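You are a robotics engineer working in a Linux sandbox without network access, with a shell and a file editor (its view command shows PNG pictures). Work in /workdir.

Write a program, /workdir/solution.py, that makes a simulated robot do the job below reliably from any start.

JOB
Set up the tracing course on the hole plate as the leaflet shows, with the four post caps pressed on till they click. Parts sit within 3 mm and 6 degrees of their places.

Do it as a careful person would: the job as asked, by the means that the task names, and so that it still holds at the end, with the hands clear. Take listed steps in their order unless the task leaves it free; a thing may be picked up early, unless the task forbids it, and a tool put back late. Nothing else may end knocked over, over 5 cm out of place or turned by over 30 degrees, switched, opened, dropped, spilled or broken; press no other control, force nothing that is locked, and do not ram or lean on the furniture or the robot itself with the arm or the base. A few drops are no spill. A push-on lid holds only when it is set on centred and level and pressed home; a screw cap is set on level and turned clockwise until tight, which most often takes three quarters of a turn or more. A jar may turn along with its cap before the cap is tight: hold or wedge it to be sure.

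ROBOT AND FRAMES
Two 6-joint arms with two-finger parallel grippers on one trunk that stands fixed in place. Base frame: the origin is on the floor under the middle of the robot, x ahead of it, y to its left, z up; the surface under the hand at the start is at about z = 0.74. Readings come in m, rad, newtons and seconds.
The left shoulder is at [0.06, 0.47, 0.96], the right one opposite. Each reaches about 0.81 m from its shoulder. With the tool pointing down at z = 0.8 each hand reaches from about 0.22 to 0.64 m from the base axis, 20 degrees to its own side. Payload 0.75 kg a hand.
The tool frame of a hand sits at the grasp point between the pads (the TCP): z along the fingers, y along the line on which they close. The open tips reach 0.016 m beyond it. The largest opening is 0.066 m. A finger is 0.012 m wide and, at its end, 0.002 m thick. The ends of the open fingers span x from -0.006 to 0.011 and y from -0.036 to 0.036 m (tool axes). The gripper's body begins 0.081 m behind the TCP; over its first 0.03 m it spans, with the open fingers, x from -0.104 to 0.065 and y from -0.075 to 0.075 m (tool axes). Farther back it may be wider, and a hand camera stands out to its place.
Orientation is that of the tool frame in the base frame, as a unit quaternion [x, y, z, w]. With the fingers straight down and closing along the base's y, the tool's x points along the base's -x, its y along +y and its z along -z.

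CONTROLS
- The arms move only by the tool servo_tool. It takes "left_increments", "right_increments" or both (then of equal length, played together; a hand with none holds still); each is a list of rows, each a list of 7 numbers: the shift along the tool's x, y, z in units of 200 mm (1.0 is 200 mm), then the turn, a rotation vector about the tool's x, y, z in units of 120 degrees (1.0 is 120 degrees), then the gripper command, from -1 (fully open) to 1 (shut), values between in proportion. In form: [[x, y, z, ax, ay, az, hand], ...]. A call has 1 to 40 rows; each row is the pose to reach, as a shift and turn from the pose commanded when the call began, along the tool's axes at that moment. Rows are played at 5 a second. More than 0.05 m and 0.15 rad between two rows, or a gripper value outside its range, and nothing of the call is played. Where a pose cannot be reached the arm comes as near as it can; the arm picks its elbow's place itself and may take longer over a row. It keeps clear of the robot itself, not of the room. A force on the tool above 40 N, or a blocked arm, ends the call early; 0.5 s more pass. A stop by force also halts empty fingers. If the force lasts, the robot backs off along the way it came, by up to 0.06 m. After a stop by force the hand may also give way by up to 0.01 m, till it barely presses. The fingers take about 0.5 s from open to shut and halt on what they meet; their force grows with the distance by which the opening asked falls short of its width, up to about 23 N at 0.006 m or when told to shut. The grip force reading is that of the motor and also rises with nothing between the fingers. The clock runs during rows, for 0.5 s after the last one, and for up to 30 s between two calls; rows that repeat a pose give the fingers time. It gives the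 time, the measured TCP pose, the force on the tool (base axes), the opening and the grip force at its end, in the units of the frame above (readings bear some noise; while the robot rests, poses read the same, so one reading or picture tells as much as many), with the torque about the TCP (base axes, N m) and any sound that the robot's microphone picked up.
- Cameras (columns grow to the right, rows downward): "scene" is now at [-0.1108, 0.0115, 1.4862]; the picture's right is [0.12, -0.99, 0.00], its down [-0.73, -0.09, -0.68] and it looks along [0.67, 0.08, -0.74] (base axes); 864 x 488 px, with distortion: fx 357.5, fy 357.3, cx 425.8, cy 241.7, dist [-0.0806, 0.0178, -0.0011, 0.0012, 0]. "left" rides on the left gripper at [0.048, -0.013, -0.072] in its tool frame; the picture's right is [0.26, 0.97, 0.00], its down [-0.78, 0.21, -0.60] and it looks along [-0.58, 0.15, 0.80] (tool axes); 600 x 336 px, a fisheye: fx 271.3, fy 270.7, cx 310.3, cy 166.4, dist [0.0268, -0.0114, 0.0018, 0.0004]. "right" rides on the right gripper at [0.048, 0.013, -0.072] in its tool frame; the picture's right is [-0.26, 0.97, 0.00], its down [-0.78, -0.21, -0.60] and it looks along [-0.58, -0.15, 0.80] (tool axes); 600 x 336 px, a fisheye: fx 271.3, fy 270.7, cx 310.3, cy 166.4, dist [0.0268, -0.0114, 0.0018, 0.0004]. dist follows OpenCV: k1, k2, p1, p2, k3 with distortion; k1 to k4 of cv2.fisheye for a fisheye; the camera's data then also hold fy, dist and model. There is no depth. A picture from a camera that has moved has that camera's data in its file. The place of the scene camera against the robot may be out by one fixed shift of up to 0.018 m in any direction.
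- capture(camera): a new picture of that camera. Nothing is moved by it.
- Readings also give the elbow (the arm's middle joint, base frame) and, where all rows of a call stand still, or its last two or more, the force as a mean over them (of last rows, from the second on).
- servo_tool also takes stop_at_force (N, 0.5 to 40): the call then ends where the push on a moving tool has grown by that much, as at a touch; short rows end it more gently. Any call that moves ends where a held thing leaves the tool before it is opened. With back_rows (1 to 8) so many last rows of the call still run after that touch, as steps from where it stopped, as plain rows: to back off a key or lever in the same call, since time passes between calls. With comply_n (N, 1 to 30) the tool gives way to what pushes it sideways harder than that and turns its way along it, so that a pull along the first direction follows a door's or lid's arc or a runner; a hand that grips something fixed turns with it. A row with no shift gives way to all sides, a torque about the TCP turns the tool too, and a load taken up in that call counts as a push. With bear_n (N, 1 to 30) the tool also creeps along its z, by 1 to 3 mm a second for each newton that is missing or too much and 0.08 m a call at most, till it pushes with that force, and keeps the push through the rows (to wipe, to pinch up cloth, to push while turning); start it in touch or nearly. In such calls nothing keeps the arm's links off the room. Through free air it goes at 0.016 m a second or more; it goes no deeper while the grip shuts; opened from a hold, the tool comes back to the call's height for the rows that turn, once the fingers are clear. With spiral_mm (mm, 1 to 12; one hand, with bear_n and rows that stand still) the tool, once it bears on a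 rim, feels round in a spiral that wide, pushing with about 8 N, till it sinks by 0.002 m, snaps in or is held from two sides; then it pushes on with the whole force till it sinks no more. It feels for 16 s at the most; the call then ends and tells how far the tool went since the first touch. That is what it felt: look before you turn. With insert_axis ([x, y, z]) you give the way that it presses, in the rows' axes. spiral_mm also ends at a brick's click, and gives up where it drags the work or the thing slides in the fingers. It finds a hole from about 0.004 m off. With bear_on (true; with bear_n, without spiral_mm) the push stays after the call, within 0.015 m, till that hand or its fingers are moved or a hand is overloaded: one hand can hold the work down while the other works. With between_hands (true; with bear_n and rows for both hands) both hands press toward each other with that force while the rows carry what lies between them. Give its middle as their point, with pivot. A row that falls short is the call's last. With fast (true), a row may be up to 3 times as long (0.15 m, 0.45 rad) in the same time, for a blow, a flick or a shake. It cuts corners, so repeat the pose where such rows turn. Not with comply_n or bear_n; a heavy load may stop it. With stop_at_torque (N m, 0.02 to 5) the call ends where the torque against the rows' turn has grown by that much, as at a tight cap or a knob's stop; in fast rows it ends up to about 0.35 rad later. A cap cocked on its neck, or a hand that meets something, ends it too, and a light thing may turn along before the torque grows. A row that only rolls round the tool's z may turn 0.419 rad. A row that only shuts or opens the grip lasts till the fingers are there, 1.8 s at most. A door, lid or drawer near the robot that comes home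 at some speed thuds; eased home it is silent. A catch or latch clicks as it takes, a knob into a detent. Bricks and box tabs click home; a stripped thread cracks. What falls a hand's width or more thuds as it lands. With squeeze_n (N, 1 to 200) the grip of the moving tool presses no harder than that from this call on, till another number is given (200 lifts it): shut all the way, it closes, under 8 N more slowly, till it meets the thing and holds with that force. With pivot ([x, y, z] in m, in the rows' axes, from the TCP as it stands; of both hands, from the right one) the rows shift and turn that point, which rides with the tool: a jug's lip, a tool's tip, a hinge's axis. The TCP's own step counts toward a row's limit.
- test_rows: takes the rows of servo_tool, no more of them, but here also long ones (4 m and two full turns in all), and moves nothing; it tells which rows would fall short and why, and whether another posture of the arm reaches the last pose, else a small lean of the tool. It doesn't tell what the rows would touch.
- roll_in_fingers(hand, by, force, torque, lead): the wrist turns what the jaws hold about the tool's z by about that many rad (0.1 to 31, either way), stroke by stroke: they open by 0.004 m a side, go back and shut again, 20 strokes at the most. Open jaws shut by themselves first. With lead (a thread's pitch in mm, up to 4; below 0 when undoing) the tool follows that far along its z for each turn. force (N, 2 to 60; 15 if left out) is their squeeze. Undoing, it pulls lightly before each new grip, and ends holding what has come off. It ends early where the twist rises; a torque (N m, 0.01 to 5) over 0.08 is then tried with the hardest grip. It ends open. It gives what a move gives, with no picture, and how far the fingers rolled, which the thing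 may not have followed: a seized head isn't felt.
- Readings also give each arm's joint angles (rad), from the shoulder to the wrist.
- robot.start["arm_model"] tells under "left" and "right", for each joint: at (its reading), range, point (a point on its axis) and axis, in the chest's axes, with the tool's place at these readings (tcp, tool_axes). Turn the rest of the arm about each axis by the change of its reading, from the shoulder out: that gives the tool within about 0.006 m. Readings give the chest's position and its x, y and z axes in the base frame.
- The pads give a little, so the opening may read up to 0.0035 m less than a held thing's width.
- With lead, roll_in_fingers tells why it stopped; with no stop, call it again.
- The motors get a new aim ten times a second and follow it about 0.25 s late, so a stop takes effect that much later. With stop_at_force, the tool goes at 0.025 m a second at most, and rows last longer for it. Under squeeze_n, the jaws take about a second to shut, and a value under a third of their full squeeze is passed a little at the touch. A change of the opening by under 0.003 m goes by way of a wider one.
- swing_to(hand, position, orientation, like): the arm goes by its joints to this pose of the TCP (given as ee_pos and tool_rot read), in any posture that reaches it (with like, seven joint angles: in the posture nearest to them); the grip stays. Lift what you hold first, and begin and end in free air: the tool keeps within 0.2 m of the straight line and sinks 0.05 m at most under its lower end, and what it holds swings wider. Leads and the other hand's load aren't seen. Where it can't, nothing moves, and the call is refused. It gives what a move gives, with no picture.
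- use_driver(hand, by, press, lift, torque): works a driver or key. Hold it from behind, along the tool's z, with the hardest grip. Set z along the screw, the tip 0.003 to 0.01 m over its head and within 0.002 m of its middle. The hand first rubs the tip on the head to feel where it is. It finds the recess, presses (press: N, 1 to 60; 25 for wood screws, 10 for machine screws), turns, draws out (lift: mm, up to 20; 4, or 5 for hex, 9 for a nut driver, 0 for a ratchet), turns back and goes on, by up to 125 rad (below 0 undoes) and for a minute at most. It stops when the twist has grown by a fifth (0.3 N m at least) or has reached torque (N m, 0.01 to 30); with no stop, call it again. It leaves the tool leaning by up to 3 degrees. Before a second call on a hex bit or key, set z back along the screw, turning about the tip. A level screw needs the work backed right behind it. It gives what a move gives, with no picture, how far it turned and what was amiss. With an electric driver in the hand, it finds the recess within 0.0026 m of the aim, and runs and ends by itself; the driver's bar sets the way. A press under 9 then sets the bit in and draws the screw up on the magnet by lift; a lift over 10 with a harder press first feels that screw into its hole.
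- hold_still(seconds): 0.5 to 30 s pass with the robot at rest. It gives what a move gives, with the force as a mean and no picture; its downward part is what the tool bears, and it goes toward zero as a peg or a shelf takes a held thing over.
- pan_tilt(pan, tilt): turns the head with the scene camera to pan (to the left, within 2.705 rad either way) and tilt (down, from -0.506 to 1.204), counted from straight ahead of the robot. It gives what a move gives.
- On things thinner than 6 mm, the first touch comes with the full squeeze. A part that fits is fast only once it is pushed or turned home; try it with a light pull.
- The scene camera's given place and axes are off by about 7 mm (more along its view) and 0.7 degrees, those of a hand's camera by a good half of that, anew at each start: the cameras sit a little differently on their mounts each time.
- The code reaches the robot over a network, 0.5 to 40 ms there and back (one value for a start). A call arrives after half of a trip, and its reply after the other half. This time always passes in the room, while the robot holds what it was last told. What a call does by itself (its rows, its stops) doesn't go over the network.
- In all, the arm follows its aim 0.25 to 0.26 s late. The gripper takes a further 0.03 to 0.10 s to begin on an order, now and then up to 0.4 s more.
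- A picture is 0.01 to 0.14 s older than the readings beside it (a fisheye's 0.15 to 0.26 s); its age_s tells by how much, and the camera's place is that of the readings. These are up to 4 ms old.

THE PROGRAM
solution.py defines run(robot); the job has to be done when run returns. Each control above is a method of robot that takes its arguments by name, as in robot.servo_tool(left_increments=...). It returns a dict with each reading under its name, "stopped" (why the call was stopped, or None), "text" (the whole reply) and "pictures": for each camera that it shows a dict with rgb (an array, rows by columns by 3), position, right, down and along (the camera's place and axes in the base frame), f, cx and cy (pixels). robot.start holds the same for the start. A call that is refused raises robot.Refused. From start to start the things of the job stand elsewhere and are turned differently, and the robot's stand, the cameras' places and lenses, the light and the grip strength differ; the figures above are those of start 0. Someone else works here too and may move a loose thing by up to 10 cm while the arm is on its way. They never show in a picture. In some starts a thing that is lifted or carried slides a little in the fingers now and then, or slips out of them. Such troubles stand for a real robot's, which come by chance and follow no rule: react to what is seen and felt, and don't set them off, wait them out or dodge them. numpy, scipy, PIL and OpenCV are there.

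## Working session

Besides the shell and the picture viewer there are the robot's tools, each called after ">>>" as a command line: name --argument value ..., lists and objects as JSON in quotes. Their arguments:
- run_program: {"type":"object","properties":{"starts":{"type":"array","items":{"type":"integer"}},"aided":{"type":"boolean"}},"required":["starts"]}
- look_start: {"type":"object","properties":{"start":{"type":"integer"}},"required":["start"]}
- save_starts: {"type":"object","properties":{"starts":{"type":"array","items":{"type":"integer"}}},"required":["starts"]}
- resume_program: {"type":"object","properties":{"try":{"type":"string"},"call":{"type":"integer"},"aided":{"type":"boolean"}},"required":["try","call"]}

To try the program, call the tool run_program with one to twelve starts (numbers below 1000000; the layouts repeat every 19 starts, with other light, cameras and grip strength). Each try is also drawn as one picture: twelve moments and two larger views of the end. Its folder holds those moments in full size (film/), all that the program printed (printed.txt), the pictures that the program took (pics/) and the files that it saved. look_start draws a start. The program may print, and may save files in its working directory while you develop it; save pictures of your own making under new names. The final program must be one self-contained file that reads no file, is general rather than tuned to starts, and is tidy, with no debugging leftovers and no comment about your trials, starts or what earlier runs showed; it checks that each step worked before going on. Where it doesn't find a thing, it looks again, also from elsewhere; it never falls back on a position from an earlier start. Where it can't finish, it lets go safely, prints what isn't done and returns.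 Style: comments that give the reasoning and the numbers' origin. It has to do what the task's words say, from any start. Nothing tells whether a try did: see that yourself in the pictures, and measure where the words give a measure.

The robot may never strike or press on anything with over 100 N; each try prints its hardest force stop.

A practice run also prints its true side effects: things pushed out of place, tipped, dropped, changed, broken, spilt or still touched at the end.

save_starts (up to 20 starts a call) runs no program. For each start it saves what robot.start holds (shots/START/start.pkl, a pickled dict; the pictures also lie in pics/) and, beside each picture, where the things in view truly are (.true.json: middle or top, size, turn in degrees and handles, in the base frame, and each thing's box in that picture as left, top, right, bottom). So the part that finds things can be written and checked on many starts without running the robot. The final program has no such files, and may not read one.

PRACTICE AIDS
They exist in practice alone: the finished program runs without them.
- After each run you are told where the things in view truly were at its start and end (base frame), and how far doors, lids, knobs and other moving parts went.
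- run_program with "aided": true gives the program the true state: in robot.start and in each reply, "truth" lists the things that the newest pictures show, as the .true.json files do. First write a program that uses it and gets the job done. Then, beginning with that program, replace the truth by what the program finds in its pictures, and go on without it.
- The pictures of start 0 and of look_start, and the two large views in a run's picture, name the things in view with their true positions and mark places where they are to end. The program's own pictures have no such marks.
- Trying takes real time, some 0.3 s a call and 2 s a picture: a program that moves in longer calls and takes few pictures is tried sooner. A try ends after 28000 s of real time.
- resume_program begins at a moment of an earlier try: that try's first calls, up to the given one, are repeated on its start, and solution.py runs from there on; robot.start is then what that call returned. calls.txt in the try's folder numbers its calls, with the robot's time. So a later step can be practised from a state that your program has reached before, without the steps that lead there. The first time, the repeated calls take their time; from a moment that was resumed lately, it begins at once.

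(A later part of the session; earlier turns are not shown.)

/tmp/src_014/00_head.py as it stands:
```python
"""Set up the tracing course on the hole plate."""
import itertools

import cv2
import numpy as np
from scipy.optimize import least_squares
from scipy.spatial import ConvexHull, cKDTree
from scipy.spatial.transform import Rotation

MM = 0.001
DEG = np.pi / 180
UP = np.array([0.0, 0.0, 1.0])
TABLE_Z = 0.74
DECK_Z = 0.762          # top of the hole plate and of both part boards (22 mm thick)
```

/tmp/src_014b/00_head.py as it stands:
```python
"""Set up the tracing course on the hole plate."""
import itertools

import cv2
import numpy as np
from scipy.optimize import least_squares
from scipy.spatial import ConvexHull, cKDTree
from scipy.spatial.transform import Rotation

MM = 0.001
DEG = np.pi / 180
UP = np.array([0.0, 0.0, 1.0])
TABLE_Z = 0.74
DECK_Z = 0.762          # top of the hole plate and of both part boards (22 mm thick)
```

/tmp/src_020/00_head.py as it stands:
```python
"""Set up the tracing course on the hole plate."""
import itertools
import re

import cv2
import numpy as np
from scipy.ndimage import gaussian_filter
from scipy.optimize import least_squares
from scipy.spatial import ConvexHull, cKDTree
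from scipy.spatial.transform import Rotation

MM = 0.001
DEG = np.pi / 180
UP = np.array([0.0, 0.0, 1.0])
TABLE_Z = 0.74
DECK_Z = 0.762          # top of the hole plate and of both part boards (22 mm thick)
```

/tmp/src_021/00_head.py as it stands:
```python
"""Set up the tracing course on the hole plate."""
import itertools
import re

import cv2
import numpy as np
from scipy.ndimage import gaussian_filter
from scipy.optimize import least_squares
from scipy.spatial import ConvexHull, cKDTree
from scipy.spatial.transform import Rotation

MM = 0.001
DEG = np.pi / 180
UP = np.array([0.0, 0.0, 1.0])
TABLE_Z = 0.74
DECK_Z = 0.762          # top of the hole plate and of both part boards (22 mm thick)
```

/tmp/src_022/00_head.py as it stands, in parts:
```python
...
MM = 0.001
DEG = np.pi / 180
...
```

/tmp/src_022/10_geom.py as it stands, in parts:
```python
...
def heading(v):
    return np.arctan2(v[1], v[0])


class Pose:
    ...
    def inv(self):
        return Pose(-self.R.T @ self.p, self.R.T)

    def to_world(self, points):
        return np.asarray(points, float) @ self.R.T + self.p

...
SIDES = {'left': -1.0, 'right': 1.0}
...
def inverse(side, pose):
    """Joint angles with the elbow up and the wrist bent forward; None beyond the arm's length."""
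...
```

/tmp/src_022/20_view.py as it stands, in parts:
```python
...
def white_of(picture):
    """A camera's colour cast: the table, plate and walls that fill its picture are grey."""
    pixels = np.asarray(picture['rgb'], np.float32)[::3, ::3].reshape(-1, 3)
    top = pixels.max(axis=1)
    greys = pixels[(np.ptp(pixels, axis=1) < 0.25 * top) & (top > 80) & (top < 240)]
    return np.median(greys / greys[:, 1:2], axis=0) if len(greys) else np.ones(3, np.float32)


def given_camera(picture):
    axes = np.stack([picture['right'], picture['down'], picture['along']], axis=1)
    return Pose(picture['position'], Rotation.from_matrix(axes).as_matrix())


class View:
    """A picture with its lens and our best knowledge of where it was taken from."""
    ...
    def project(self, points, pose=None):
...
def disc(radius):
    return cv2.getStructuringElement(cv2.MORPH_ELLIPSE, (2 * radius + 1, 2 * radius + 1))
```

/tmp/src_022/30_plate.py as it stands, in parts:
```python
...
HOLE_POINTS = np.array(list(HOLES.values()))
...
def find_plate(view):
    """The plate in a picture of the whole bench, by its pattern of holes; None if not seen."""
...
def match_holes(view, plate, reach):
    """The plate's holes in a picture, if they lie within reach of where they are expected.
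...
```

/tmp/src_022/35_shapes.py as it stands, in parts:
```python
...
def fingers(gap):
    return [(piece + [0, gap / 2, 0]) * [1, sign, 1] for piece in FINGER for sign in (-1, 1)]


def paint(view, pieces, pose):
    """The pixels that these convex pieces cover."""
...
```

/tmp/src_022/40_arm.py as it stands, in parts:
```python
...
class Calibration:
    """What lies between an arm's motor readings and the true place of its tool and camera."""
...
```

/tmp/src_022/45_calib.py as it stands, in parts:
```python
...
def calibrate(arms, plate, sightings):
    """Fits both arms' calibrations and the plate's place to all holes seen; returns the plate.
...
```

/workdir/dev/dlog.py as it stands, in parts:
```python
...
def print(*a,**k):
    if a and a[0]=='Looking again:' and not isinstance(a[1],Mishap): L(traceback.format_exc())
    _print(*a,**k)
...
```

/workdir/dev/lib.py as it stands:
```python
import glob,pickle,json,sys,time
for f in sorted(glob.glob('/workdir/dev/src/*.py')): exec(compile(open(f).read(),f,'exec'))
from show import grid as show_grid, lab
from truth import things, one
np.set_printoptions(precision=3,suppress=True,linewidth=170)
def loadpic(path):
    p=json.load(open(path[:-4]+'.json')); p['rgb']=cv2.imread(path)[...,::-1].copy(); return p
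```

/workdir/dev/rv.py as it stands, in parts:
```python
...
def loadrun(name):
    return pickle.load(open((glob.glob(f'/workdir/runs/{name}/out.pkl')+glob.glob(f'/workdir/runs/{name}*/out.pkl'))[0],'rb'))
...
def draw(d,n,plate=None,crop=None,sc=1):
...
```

```bash
cd /workdir/runs; for s in 39 40 44 46 50 52 56; do echo "== $s"; grep -v "settle rot" 022_start$s/log.txt | awk '/^t=/{p=($0 ~ /contour/)} p' | grep -E "^t=|feel|MISHAP|check False" | sed -E 's/ from .*//; s/contour //' | cut -c1-250; done
```

```text
== 39
t=185 zigzag at B4-E4 left tilt 10 turn 0 pad [-10.    0.    1.5] cost 0.7
      feel True #86 aim [0. 0.] swing 2 [-0.7,1.1,1.6;1.8,-0.3|-2] [0.1,0.5,-0.1;0.7,-1.0|-1] [-0.1,0.1,0.2;-0.8,-2.7|-0] [-0.5,0.9,0.9;-4.4,-6.5|-1] [-0.2,0.5,0.4;-5.7,-7.6|-1]
t=597 wave at B1-E1 left tilt 35 turn 165 pad [35.5  0.  27. ] cost 3.2
      feel True #95 aim [0. 0.] swing 3 [1.5,0.1,-0.6;-2.9,-1.7|-2] [-1.2,0.7,0.7;-1.6,-1.8|-2] ~[1.9,-0.3,-1.0;-10.7,-8.3|-4]
      feel True #100 aim [-0.4  0.4] swing 9 [0.1,-0.5,-0.7;3.3,-1.7|-3] [1.6,-0.9,-2.2;0.9,-0.3|3] [-0.6,2.1,0.8;-10.2,-11.4|-1]
t=688 arch at B1-B4 left tilt 15 turn 0 pad [-10.    0.    1.5] cost 0.5
      feel True #111 aim [0. 0.] swing 1 [1.1,1.1,1.2;2.7,3.2|-0] [0.5,0.4,0.5;2.1,1.9|0] [-0.1,0.4,0.0;-0.6,-1.2|-0] [0.5,0.7,1.0;-1.7,-1.9|0] [-0.8,-0.9,-1.2;-6.1,-7.3|-2]
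== 40
t=414 zigzag at B4-E4 left tilt 30 turn -165 pad [35.5  0.  21. ] cost 2.8
      feel False #84 aim [0. 0.] swing 6 [0.5,0.8,0.6;1.9,2.4|0] [0.8,1.7,1.0;-1.4,-1.2|-0] [0.0,1.0,0.5;-4.0,-0.9|1] ~[0.5,-0.2,-0.5;-12.3,-0.7|1]
      feel False #91 aim [0.4 0.4] swing 4 [0.3,-1.3,-0.6;2.5,5.5|1] [-0.6,1.0,1.4;3.4,1.0|-0] [0.1,-0.7,-0.8;2.3,1.0|0] [0.5,-0.6,-0.1;1.3,-0.8|1] [0.1,-0.5,0.7;0.2,-2.8|1] [-0.3,1.0,0.4;0.5,-8.4|-1]
      feel False #96 aim [0. 0.] swing 8 [0.3,-1.5,-0.1;1.7,2.5|0] [-0.8,-0.3,2.1;3.3,-3.4|-1] [-0.6,-2.5,-0.6;2.8,-3.4|-0] ~[-0.4,-3.0,0.9;8.1,-7.7|-1]
      feel True #101 aim [-0.4  0. ] swing 9 [-0.3,3.1,1.1;-0.1,-4.4|-1] [-1.1,-2.2,-3.9;-5.7,-2.8|0] [-0.6,-1.8,0.1;-7.6,-4.0|-0] [-0.5,-0.6,0.7;-9.9,-5.8|-1]
t=641 wave at B1-E1 left tilt 5 turn 0 pad [0.  0.  1.5] cost 0.8
      feel False #111 aim [0. 0.] swing 3 [1.3,1.0,1.1;1.2,1.4|-0] [-0.4,-0.7,-0.7;-2.5,-4.3|-2] [-1.1,-0.7,-0.8;-2.8,-4.9|-1] ~[0.8,-0.1,0.2;-2.2,-10.6|-2]
      feel True #116 aim [0.  0.4] swing 8 [1.4,1.4,0.8;1.8,1.0|-1] [-1.6,-0.3,-1.8;-2.3,-4.8|-2] [-1.4,0.5,-1.0;-2.6,-4.1|-1] ~[-0.1,-0.7,-1.2;-6.2,-9.0|-3]
t=718 arch at B1-B4 left tilt 5 turn 0 pad [-10.    0.    1.5] cost 0.5
      feel True #126 aim [0. 0.] swing 0 [0.1,-0.5,0.1;0.2,-1.0|-1] [0.7,0.0,0.2;-4.2,-5.6|-2] [0.3,-0.2,-0.3;-4.4,-5.7|-1] ~[0.8,-0.3,0.4;-8.7,-10.0|-2]
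== 44
t=174 zigzag at B4-E4 left tilt 20 turn 0 pad [0. 0. 4.] cost 1.6
      feel True #81 aim [0. 0.] swing 1 [1.3,1.0,1.1;3.5,3.6|1] [-1.1,0.1,0.3;-1.5,-2.9|-2] [3.0,0.4,0.1;-3.1,-3.4|-1] [-0.8,0.1,0.2;-4.5,-7.5|-1] [-0.8,0.5,0.1;-6.5,-10.0|-2]
t=513 wave at B1-E1 left tilt 40 turn 0 pad [0.  0.  1.5] cost 1.5
      feel True #90 aim [0. 0.] swing 1 [-0.7,-1.0,-1.4;-2.0,-2.6|-1] [-0.6,-1.0,-1.6;-4.7,-5.4|-2] [-0.3,-0.7,-1.1;-6.7,-7.3|-2]
t=563 stage arch left tilt 0 turn 0 pad [35.5  0.  21. ] cost 1.5
t=458 arch at B1-B4 right tilt 15 turn 0 pad [0.  0.  7.5] cost 1.2
      feel True #107 aim [0. 0.] swing 0 [0.0,0.0,0.2;2.9,0.9|-1] [0.5,0.1,0.1;1.3,-0.5|-0] [0.4,0.3,0.3;-0.7,-2.7|-0] [0.4,0.9,1.2;-1.3,-3.1|2] ~[0.2,-1.0,-1.5;-5.0,-7.6|-0]
== 46
t=428 zigzag at B4-E4 left tilt 10 turn 0 pad [0.  0.  1.5] cost 1.1
      feel False #89 aim [0. 0.] swing 10 [1.1,0.6,0.5;4.2,4.8|-1] [-1.2,-1.7,-1.1;0.8,-0.3|-3] [-1.5,-0.9,-0.4;0.1,-1.4|-2] ~[1.1,-0.7,-0.3;-3.5,-1.8|0] [0.6,-0.3,-0.5;-3.1,-1.7|-0] ~[-1.0,-2.5,-1.4;-20.8,-3.9|-3]
      feel False #91 aim [-0.  -0.8] swing 11 [-1.2,-3.0,-0.5;-6.2,2.0|-6]
      feel False #93 aim [-0.  -0.8] swing 11 [2.1,-0.0,1.6;-0.7,10.0|-2]
      feel False #95 aim [-0.4 -0.8] swing 10 [2.2,-0.1,2.4;-4.7,4.6|-1]
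!! MISHAP the zigzag has slipped
t=724 zigzag at B4-E4 left tilt 10 turn 0 pad [-20.    0.    1.5] cost 1.4
      feel True #121 aim [0. 0.] swing 1 [-0.4,-0.2,1.0;0.5,-0.3|-1] [0.5,-0.5,-0.4;-2.0,-2.0|-2] [0.8,0.9,1.0;-1.9,-2.1|-0] ~[0.1,-0.3,0.3;-7.6,-8.4|-3]
t=810 wave at B1-E1 left tilt 30 turn -150 pad [35.5  0.  21. ] cost 2.4
      feel True #130 aim [0. 0.] swing 5 [1.3,1.8,1.3;-1.2,-0.2|-1] [0.4,0.9,0.3;-0.9,-0.2|-0] ~[1.8,2.8,2.7;-6.0,-5.4|-1]
t=865 stage arch left tilt 0 turn 0 pad [35.5  0.  21. ] cost 1.5
t=757 arch at B1-B4 right tilt 10 turn 0 pad [0.  0.  7.5] cost 1.2
      feel True #145 aim [0. 0.] swing 1 [-0.8,-0.4,-0.7;2.2,0.8|-2] [-0.8,-1.2,-1.2;0.1,-1.7|-2] [-1.0,0.5,0.8;-0.4,-1.1|-1] ~[-0.2,-1.0,-1.0;-5.8,-6.3|-2]
== 50
t=172 zigzag at B4-E4 left tilt 5 turn 0 pad [0.  0.  1.5] cost 0.9
      feel True #82 aim [0. 0.] swing 1 [-0.1,-1.4,-1.8;0.7,1.0|1] [-0.0,-1.3,-1.3;-0.2,-0.2|1] [0.3,-0.3,-0.3;-4.3,-3.8|-0] [0.3,-0.0,-0.1;-5.9,-5.5|0]
t=564 wave at B1-E1 left tilt 35 turn 135 pad [35.5  0.  27. ] cost 3.7
      feel True #93 aim [0. 0.] swing 8 [0.3,-1.5,-2.0;-1.7,-1.8|-1] [0.1,-0.6,-1.0;-4.6,-3.6|-1] [0.1,-0.5,-0.8;-5.6,-4.3|0] ~[0.3,0.7,1.0;-10.6,-9.0|-2]
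t=636 arch at B1-B4 left tilt 5 turn 0 pad [-10.    0.    1.5] cost 0.4
      feel False #104 aim [0. 0.] swing 5 [-1.5,0.6,1.4;4.8,1.1|-1] [0.5,-0.1,-0.3;3.5,1.2|-0] [-0.8,0.4,0.1;-1.3,-4.6|-2] [-0.1,0.5,0.4;-1.3,-4.5|-1] ~[-2.1,-0.2,0.4;-0.3,-15.5|1]
      feel False #109 aim [-1.6  0.8] swing 12 [-2.9,0.7,0.7;1.9,0.6|-0] [-1.8,1.1,0.9;0.6,-0.4|0] [-1.4,1.1,0.8;0.4,-1.0|1] ~[-0.3,0.8,-0.3;1.1,-7.2|-0]
      feel True #114 aim [-1.2 -0.8] swing 16 [-2.0,-0.9,0.7;1.4,-0.1|-1] [-1.4,-0.8,0.6;-1.1,-2.5|-2] [-1.3,-1.2,0.4;-2.3,-3.8|-1] [-1.5,-1.5,0.2;-5.5,-7.3|-2]
== 52
t=187 zigzag at B4-E4 left tilt 10 turn 0 pad [0.  0.  1.5] cost 0.8
      feel True #82 aim [0. 0.] swing 0 [-0.6,0.6,0.5;3.8,3.0|-0] [0.5,-0.8,-1.6;-0.1,-0.4|-1] [0.3,-0.4,-0.9;-2.9,-3.9|-4] [0.4,-0.6,-0.0;-6.5,-8.7|-3]
t=561 wave at B1-E1 left tilt 30 turn -150 pad [35.5  0.  21. ] cost 3.0
      feel True #94 aim [0. 0.] swing 4 [-0.5,-0.8,-0.6;2.8,2.6|0] ~[-1.2,-1.5,-1.7;-0.2,-1.0|-3] [0.1,-1.5,-0.9;-2.0,-2.2|-2] [0.4,0.2,-0.4;-3.1,-3.0|-1] [0.2,-0.3,0.3;-3.8,-3.5|-0] ~[-0.0,0.1,-1.0;-7.8,-7.7|-2]
t=626 stage arch left tilt 10 turn 0 pad [0.  0.  7.5] cost 1.6
t=515 arch at B1-B4 right tilt 10 turn 0 pad [35.5  0.  21. ] cost 1.2
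      feel True #111 aim [0. 0.] swing 0 [0.6,0.9,0.4;5.3,2.0|-0] [0.7,0.2,-0.3;4.9,-1.0|1] [-0.5,-0.7,-1.4;0.2,-5.0|-1] [-0.2,0.1,-0.3;-1.4,-6.1|-0] [0.6,0.9,0.8;-2.3,-6.3|1] [0.1,-0.3,-0.4;-5.5,-9.7|0]
== 56
t=410 zigzag at B4-E4 left tilt 30 turn 0 pad [-20.    0.    1.5] cost 2.1
      feel True #103 aim [0. 0.] swing 0 [-0.4,0.1,0.5;0.8,-0.8|-2] [-0.2,1.3,0.8;-1.0,-2.5|-2] [0.3,-0.3,0.1;-5.1,-5.8|-2]
t=689 wave at B1-E1 left tilt 25 turn 0 pad [0.  0.  1.5] cost 0.8
      feel True #112 aim [0. 0.] swing 2 [-0.4,0.7,1.4;0.5,-0.5|-1] [-0.7,0.4,0.5;0.5,-0.5|0] ~[-1.0,0.2,0.3;-5.3,-7.3|-2]
t=749 stage arch left tilt 0 turn 0 pad [35.5  0.  21. ] cost 1.5
t=640 arch at B1-B4 right tilt 15 turn 0 pad [0.  0.  7.5] cost 1.2
      feel True #127 aim [0. 0.] swing 1 [0.1,0.6,0.2;-0.4,-1.0|-0] [0.3,0.0,-0.1;-3.4,-4.3|-2] [1.2,-0.6,-0.6;-5.0,-5.3|-1] [1.2,-0.5,-0.5;-5.6,-6.0|0]
```

```bash
cd /workdir/dev; python3 rv.py 022_start43 98 99 100 133 134 135
```

```text
(no output)
```

View /tmp/g.png

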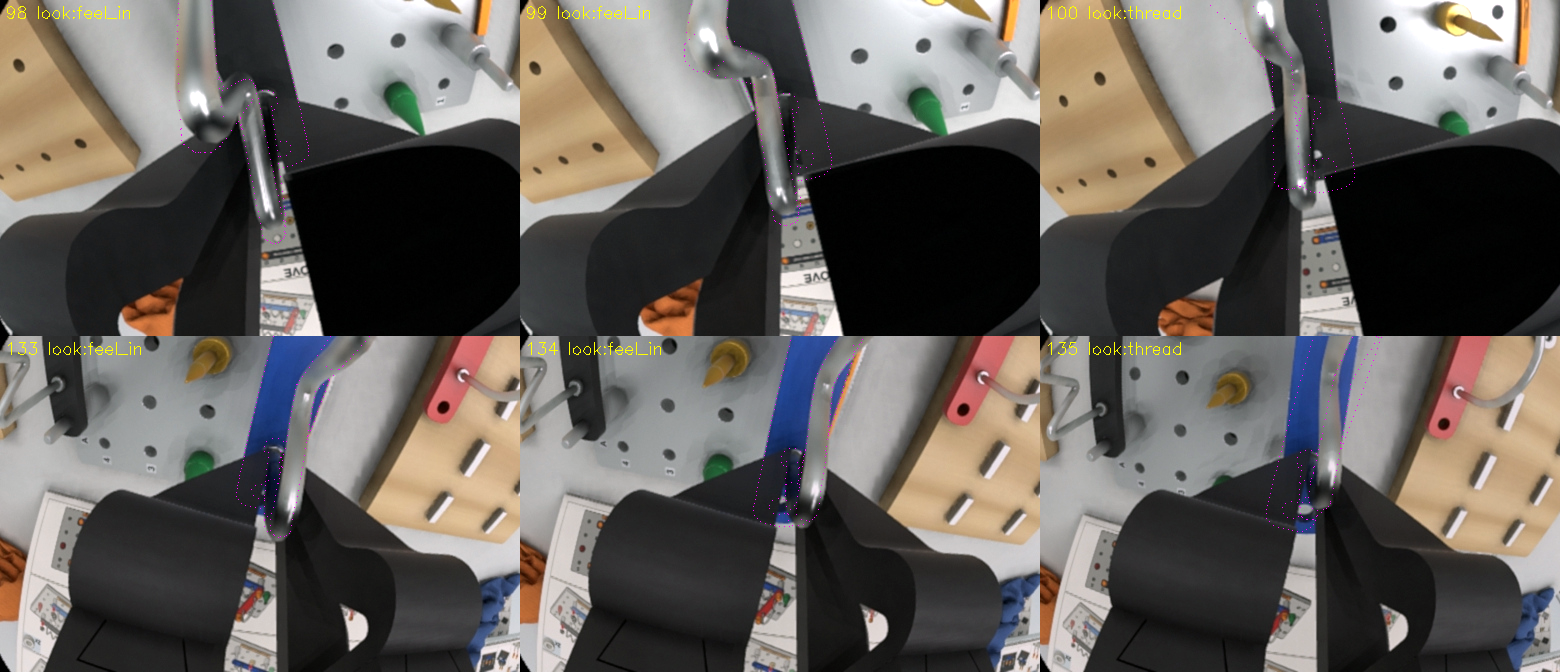

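```bash
cd /workdir/dev; ls ../runs/022_start54/pics | head -40 | tr '\n' ' '; cat > t_cal.py <<'E'
from rv import *
import os
class A:
    def __init__(s,side): s.side=side; s.cal=Calibration(side)
def load(name):
    fs=sorted(glob.glob(f'/workdir/runs/{name}/pics/*.png')); out=[]; scene=None
    for f in fs[:22]:
        side=f[:-4].split('_')[-1]; p=loadpic(f)
        if side=='scene': scene=p if not out else scene; continue
        if os.path.basename(f).startswith('000'): continue
        tool=given_camera(p)*Calibration(side).mount.inv(); out.append((side,inverse(side,tool),p))
    return scene,out[:16]
if __name__=='__main__':
  for name in sys.argv[1:]:
    scene,S=load(name); plate=find_plate(View(scene,given_camera(scene))); arms={s:A(s) for s in SIDES}; sightings=[]; print(name,plate.p,heading(plate.R[:,0])/DEG); ims=[]
    for side,q,p in S:
        a=arms[side]; tool=a.cal.tool(q); v=View(p,tool*a.cal.mount,white_of(p)); v.free[cv2.dilate(paint(v,fingers(0.066),tool),disc(4))>0]=0
        m=match_holes(v,plate,0.03 if any(s[0]==side for s in sightings) else 0.08)
        im=np.ascontiguousarray(np.clip(v.rgb[...,::-1],0,255).astype(np.uint8))
        if m is not None:
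            for px in v.project(plate.to_world(HOLE_POINTS),m[2]): cv2.circle(im,tuple(px.round().astype(int).tolist()),2,(0,255,0),-1)
            sightings.append((side,q,plate.inv()*m[2])); plate=calibrate(arms,plate,sightings)
        ims.append(im[:220,40:560])
        print(side,None if m is None else (len(m[0]),((m[2].p-v.pose.p)/MM).round()),(a.cal.x[:6]/DEG).round(1),(a.cal.x[6:9]/MM).round())
    show_grid(ims[8:],3)
E
python3 t_cal.py 022_start54
```

```text
000_left.json 000_left.png 000_right.json 000_right.png 000_scene.json 000_scene.png 004_scene.json 004_scene.png 008_left.json 008_left.png 012_left.json 012_left.png 015_left.json 015_left.png 019_left.json 019_left.png 023_left.json 023_left.png 026_left.json 026_left.png 030_left.json 030_left.png 034_left.json 034_left.png 041_right.json 041_right.png 045_right.json 045_right.png 049_right.json 049_right.png 053_right.json 053_right.png 057_right.json 057_right.png 061_right.json 061_right.png 064_right.json 064_right.png 068_right.json 068_right.png 022_start54 [ 0.478 -0.094  0.762] 28.0
left (18, array([-28., -29.,   3.])) [ 0.  -0.2 -0.2  3.4 -1.6  1. ] [ 0. -0. -0.]
left (16, array([-1., -4., -2.])) [ 0.1  0.  -0.4  3.5 -1.6  1.9] [-3.  2. -1.]
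left (21, array([-1., -2., -1.])) [ 0.1 -0.2 -0.1  3.3 -1.6  3.1] [-4. -0. -0.]
left (23, array([-0., -0.,  0.])) [ 0.  -0.1 -0.1  3.3 -1.7  3.1] [-3. -1. -1.]
left (21, array([ 0., -0.,  2.])) [ 0.  -0.2 -0.1  3.3 -1.7  3.1] [-4. -1. -1.]
left (16, array([-0.,  0.,  1.])) [-0.  -0.2 -0.   3.3 -1.6  3.1] [-4. -1. -0.]
left (24, array([1., 0., 0.])) [-0.  -0.2 -0.1  3.3 -1.6  3.1] [-4. -1. -1.]
left (19, array([ 0., -0., -0.])) [ 0.  -0.2 -0.   3.3 -1.7  3.1] [-4. -1. -1.]
right (23, array([ -5., -12.,  -3.])) [-0.6  0.2  0.5 -0.3  1.7 -1.9] [ 1. -1.  0.]
right (13, array([-0.,  0.,  1.])) [-0.6  0.   0.6 -0.2  1.6 -1.9] [ 1. -1.  1.]
right (20, array([1., 1., 1.])) [-0.6 -0.2  0.5 -0.2  1.8 -1.8] [ 1. -1.  3.]
right (22, array([0., 1., 0.])) [-0.5 -0.2  0.4 -0.3  1.9 -1.7] [ 1. -1.  4.]
right (20, array([ 0., -2., -0.])) [-0.7  0.   0.1 -0.2  1.9 -1.9] [ 2. -0.  3.]
right (18, array([-0., -1., -0.])) [-0.7  0.1 -0.  -0.2  2.  -1.9] [ 2. -0.  3.]
right (23, array([-0., -1., -1.])) [-0.7  0.1 -0.1 -0.2  2.  -1.9] [ 2. -0.  4.]
right (17, array([-0., -0., -0.])) [-0.7  0.1 -0.1 -0.2  2.  -1.9] [ 2. -0.  4.]
```

View /tmp/g.png

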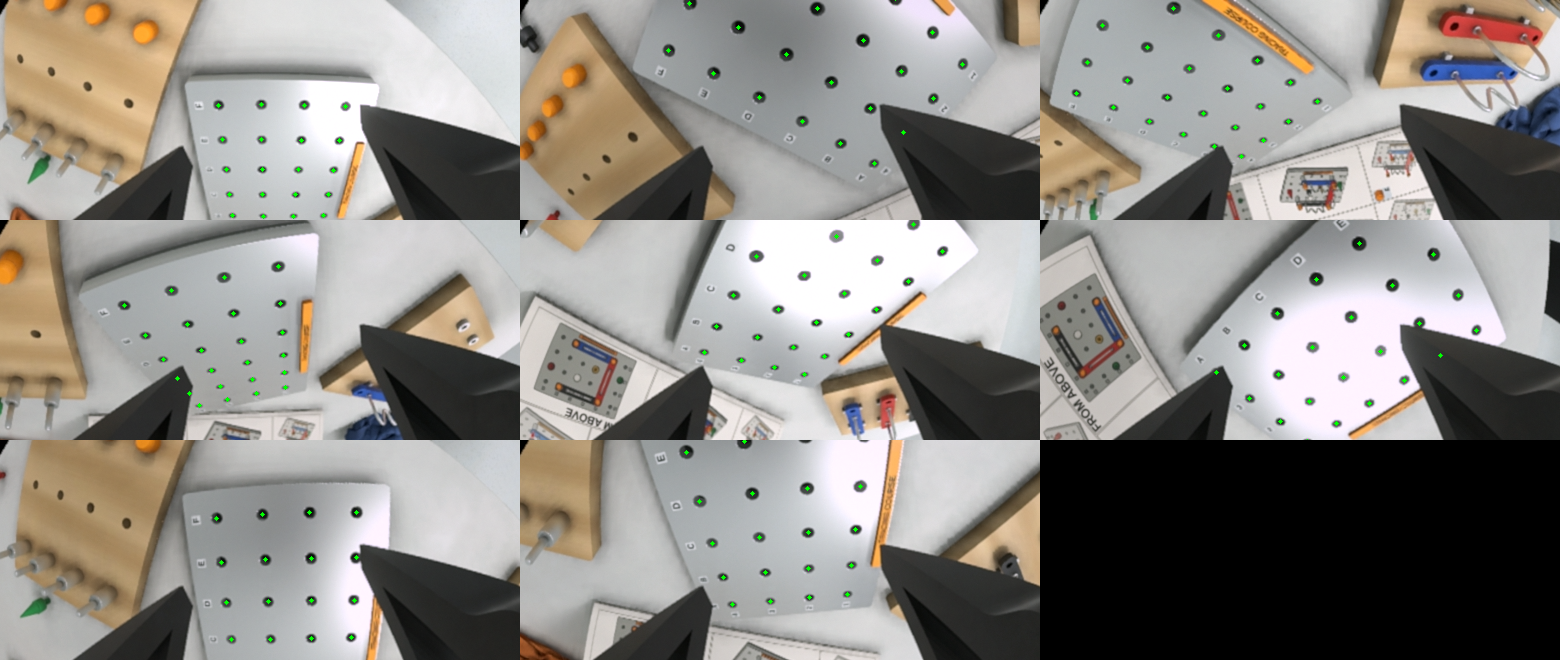

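```bash
cd /workdir/dev; cat ../runs/022_start54/pics/041_right.json | head -c 900; echo; cat > t_cal2.py <<'E'
from t_cal import *
scene,S=load(sys.argv[1]); p0=find_plate(View(scene,given_camera(scene)))
for trial in range(5):
    rng=np.random.default_rng(trial); plate=p0; arms={s:A(s) for s in SIDES}; sightings=[]; out=[]; W={}
    for side,q,p in S:
        q=q+rng.normal(0,0.001*(trial>0),6)+(np.random.default_rng(trial+50).normal(0,0.007,6) if trial>1 else 0)
        a=arms[side]; tool=a.cal.tool(q); v=View(p,tool*a.cal.mount,W.setdefault(side,white_of(p))); v.free[cv2.dilate(paint(v,fingers(0.066),tool),disc(4))>0]=0
        m=match_holes(v,plate,0.03 if any(s[0]==side for s in sightings) else 0.08)
        if m is not None: sightings.append((side,q,plate.inv()*m[2])); plate=calibrate(arms,plate,sightings)
        out.append(None if m is None else (len(m[0]),int(np.linalg.norm(m[2].p-v.pose.p)/MM)))
    print(out,(arms['right'].cal.x[6:9]/MM).round(),flush=True)
E
python3 t_cal2.py 022_start54
```

```text
{"position": [0.3195, -0.1776, 0.9912], "right": [-0.4488, 0.8933, 0.0242], "down": [0.6671, 0.317, 0.6742], "along": [0.5946, 0.3188, -0.7382], "f": 271.3, "cx": 310.3, "cy": 166.4, "fy": 270.7, "dist": [0.0268, -0.0114, 0.0018, 0.0004], "model": "fisheye", "age_s": 0.242}
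[(18, 40), (16, 4), (21, 1), (23, 0), (21, 1), (16, 1), (24, 0), (19, 0), (23, 13), (13, 0), (20, 1), (22, 0), (20, 1), (18, 1), (23, 0), (17, 0)] [ 2. -0.  4.]
[(18, 40), (16, 4), (21, 2), (23, 0), (21, 1), (14, 2), (24, 1), (17, 0), (23, 14), (13, 0), (20, 1), (21, 1), (20, 1), (19, 1), (23, 1), (17, 0)] [ 2. -0.  4.]
[(18, 43), (16, 4), (21, 1), (23, 0), (21, 2), (15, 1), (24, 0), (17, 1), (23, 9), (13, 1), (21, 0), (22, 1), (20, 0), (18, 1), (23, 1), (17, 1)] [ 2. -0.  4.]
[(18, 40), (16, 5), (21, 2), (23, 1), (19, 3), (14, 2), (24, 1), (19, 0), (23, 13), (13, 0), (20, 1), (21, 0), (20, 1), (18, 1), (23, 1), (17, 0)] [ 2. -0.  3.]
[(18, 42), (16, 4), (21, 1), (23, 1), (21, 1), (15, 1), (24, 1), (18, 0), (12, 70), (8, 95), (20, 34), (13, 55), (11, 18), (13, 25), (23, 31), (17, 31)] [-20. -10.  17.]
```

```bash
cd /workdir/runs; for s in 44 56; do echo "== $s"; grep -B7 -A4 "MISHAP" 022_start$s/log.txt | grep -v " plate " | cut -c1-260; done; grep -A12 "^t=.*teach" 022_start56/log.txt | grep -E "^t=" | cut -c1-200
```

```text
== 44
      press aim [ 0.5  0.2 -2.5] got [ 1.   0.5 -0.6] sink 20.0 rot [-0.1  1.   0. ] F [-2  2  9] -0.4,1.0,7.7|-2 -0.4,0.6,4.3|-1 0.3,-0.4,2.1|2 0.3,-0.3,2.1|3 0.4,-0.4,1.9|6
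    #120 seat [-0.   0.1  0.2] holes 7 nb [ 0.2  0.1 -0.2]
    #120 check True [ 0.  -0.7  0. ]
t=673 cap at E1 right tilt 5 turn 0 pad [ 0.  0. 10.] cost 0.2 from [ 374 -316  762] to [451 -40 809] q [ 27  20 124  -3  32  19] [47 53 51  1 72 -9] open [32. 32.]
    #121 spot [ 0.1 -0.6  0. ] [0. 0. 0.] 0.81
    #122 spot [-0.8 -2.7  0.1] [0. 0. 0.] 0.10
!! MISHAP the cap is not between the fingers
== 56
      press aim [ 0.1  0.2 -2.5] got [ 0.6 -0.  -0.1] sink 14.0 rot [-0.5  0.6 -0.2] F [-6 -6 10] 0.4,-0.1,3.1|0 0.5,0.2,2.5|2 0.5,0.3,2.4|5
    #50 seat [ 0.2  0.1 -0.3] holes 12 nb [0.1 0.1 0. ]
    #50 check True [-0.9 -0.9  0. ]
t=334 teach point at C2 right tilt 15 turn 0 pad [ 0.  0. 23.] cost 0.2 from [ 624 -233  740] to [522 -40 748] q [ 26  60  48 -12  62  51] [43 61 44  1 60 -3] open [34. 34.]
    #51 spot [-1.3 -0.1 -0. ] [0. 0. 0.] 0.69
    #52 spot [-0.6  1.1  0.5] [0. 0. 0.] 0.75
!! MISHAP the teach point has slipped from the grip
      put_back aim [ -65.9 -206.2  -10. ] got [ -62.4 -207.3   10. ] sink 14.0 rot [ -0.    1.1 -65.7] F [-8 -4  6] -0.4,0.1,77.0|-0 0.2,0.5,72.6|1 -0.5,0.6,65.9|3 -2.8,-2.0,54.3|0 1.8,1.3,49.1|-1 -0.5,0.1,43.4|-1 0.9,0.7,39.9|1 -0.9,-0.0,32.3|-0 -0.7,0.1,25.3
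--
      press aim [-0.7 -0.1 -2.5] got [ 0.2  0.3 -0.8] sink 20.0 rot [-0.1  1.  -0.3] F [-9 12  8] 0.3,-0.6,11.3|2 0.2,-0.0,4.7|3 0.4,-0.6,1.7|4 0.4,-0.9,1.7|6
    #139 seat [ 0.1 -0.1 -0.2] holes 5 nb [ 0.8 -0.8 -0.9]
    #139 check True [ 0.5 -0.8  0. ]
t=861 cap at B1 right tilt -30 turn 0 pad [ 0.  0. 14.] cost 3.6 from [ 341 -203  740] to [578 -29 809] q [ 53  43  90 -18  73 -27] [ 36  60  41  18  54 143] open [32. 32.]
    #140 spot [ 1.   0.5 -0. ] [0. 0. 0.] 0.75
    #141 spot [ 0.5  1.4 -0. ] [0. 0. 0.] 0.13
!! MISHAP the cap is not between the fingers
t=334 teach point at C2 right tilt 15 turn 0 pad [ 0.  0. 23.] cost 0.2 from [ 624 -233  740] to [522 -40 748] q [ 26  60  48 -12  62  51] [43 61 44  1 60 -3] open [34. 34.]
t=433 teach point at C2 right tilt 15 turn 0 pad [ 0.  0. 23.] cost 0.9 from [ 627 -231  740] to [522 -40 748] q [ 26  61  45 -12  63  51] [43 61 44  1 60 -3] open [34. 34.]
```

```bash
cd /workdir/dev; python3 - <<'E'
from rv import *
a=loadrun('022_start44'); b=loadrun('022_start56')
show_grid([draw(a,121,None,(40,0,560,336)),draw(a,122,None,(40,0,560,336)),draw(b,53,None,(40,0,560,336)),draw(b,140,None,(40,0,560,336)),draw(b,141,None,(40,0,560,336)),draw(b,52,None,(40,0,560,336))],3)
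print(b['shots'][53]['gap'])
E
grep -A3 -E "^survey" ../runs/022_start44/log.txt | tail -4 | cut -c1-250;  grep -A3 -E "^survey" ../runs/022_start56/log.txt | tail -9 | cut -c1-250
```

```text
0.0069
survey #175 plate [ 398.  -106.5  762. ] 96.9 front 0.245 back 0.624 boards [([439.4, -379.8], 0), ([489.1, 175.7], 6)]
    
    review arch contour 0.54
    review wave contour 0.49
survey #158 plate [494.6 -43.6 762. ] 145.4 front 0.285 back 0.649 boards [([479.7, 221.2], 1), ([479.8, -329.9], 0)]
    cap [401, -354, 761]; cap [400, -404, 762]; cap [400, -306, 760]; cap [387, -149, 748]L
t=1023 stage cap right tilt 90 turn 0 pad [ 0.  0. 10.] cost 4.2 from [ 387 -149  749] to [320 -29 749] q [43 39 92  0 49 76] [ 60  49  72   0  59 -30] open [32. 32.]
    #158 spot [-0.6  0.4 -0. ] [-0.  -0.  -0.6] 0.73
--
survey #199 plate [494. -43. 762.] 145.3 front 0.285 back 0.648 boards [([478.4, -331.2], 0), ([480.2, 221.3], 0)]
    
    review arch contour 0.52
    review wave contour 0.59
```

View /tmp/g.png

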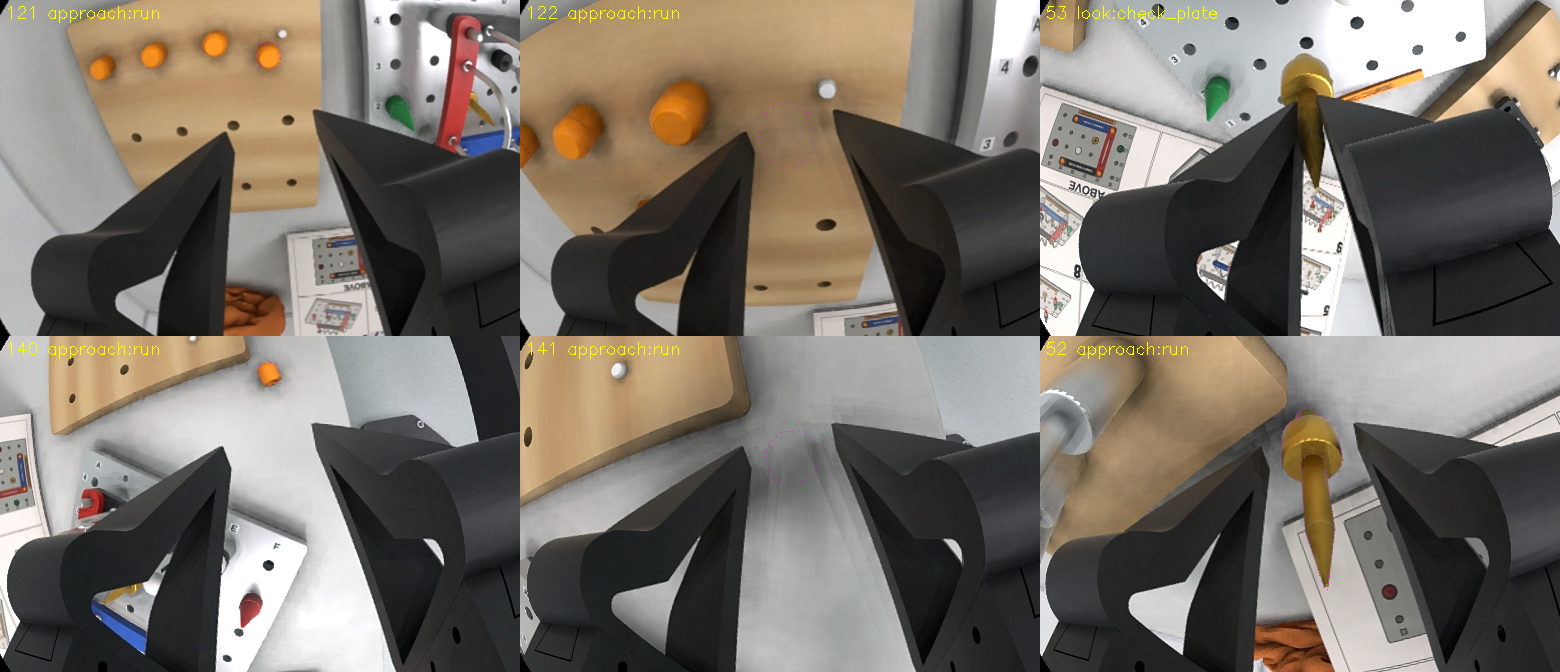

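```bash
cd /workdir/dev; cat ed.py; grep -n "past_trunk" src/*.py *.py | cut -c1-150; cat src/00_head.py
```

```text
def sub(p,*pairs):
    s=open('/workdir/dev/src/'+p).read()
    for a,b in zip(pairs[::2],pairs[1::2]):
        assert s.count(a)==1,(p,s.count(a),a); s=s.replace(a,b)
    open('/workdir/dev/src/'+p,'w').write(s)
def between(p,a,b,new):
    s=open('/workdir/dev/src/'+p).read(); i=s.index(a); j=s.index(b,i) if b else len(s)
    open('/workdir/dev/src/'+p,'w').write(s[:i]+new+s[j:])
src/35_shapes.py:74:def past_trunk(tool):
src/35_shapes.py:82:    pose = pose.shifted([max(past_trunk(pose), 0), 0, 0])
src/65_plan.py:14:    if q is None or past_trunk(tool) > 0:
src/80_work.py:16:        tool = tool.shifted([max(past_trunk(tool) + 1 * MM, 0), 0, 0])
"""Set up the tracing course on the hole plate."""
import copy
import itertools
import re

import cv2
import numpy as np
from scipy.ndimage import gaussian_filter
from scipy.optimize import least_squares
from scipy.spatial import ConvexHull, cKDTree
from scipy.spatial.transform import Rotation

MM = 0.001
DEG = np.pi / 180
UP = np.array([0.0, 0.0, 1.0])
TABLE_Z = 0.74
DECK_Z = 0.762          # top of the hole plate and of both part boards (22 mm thick)
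```

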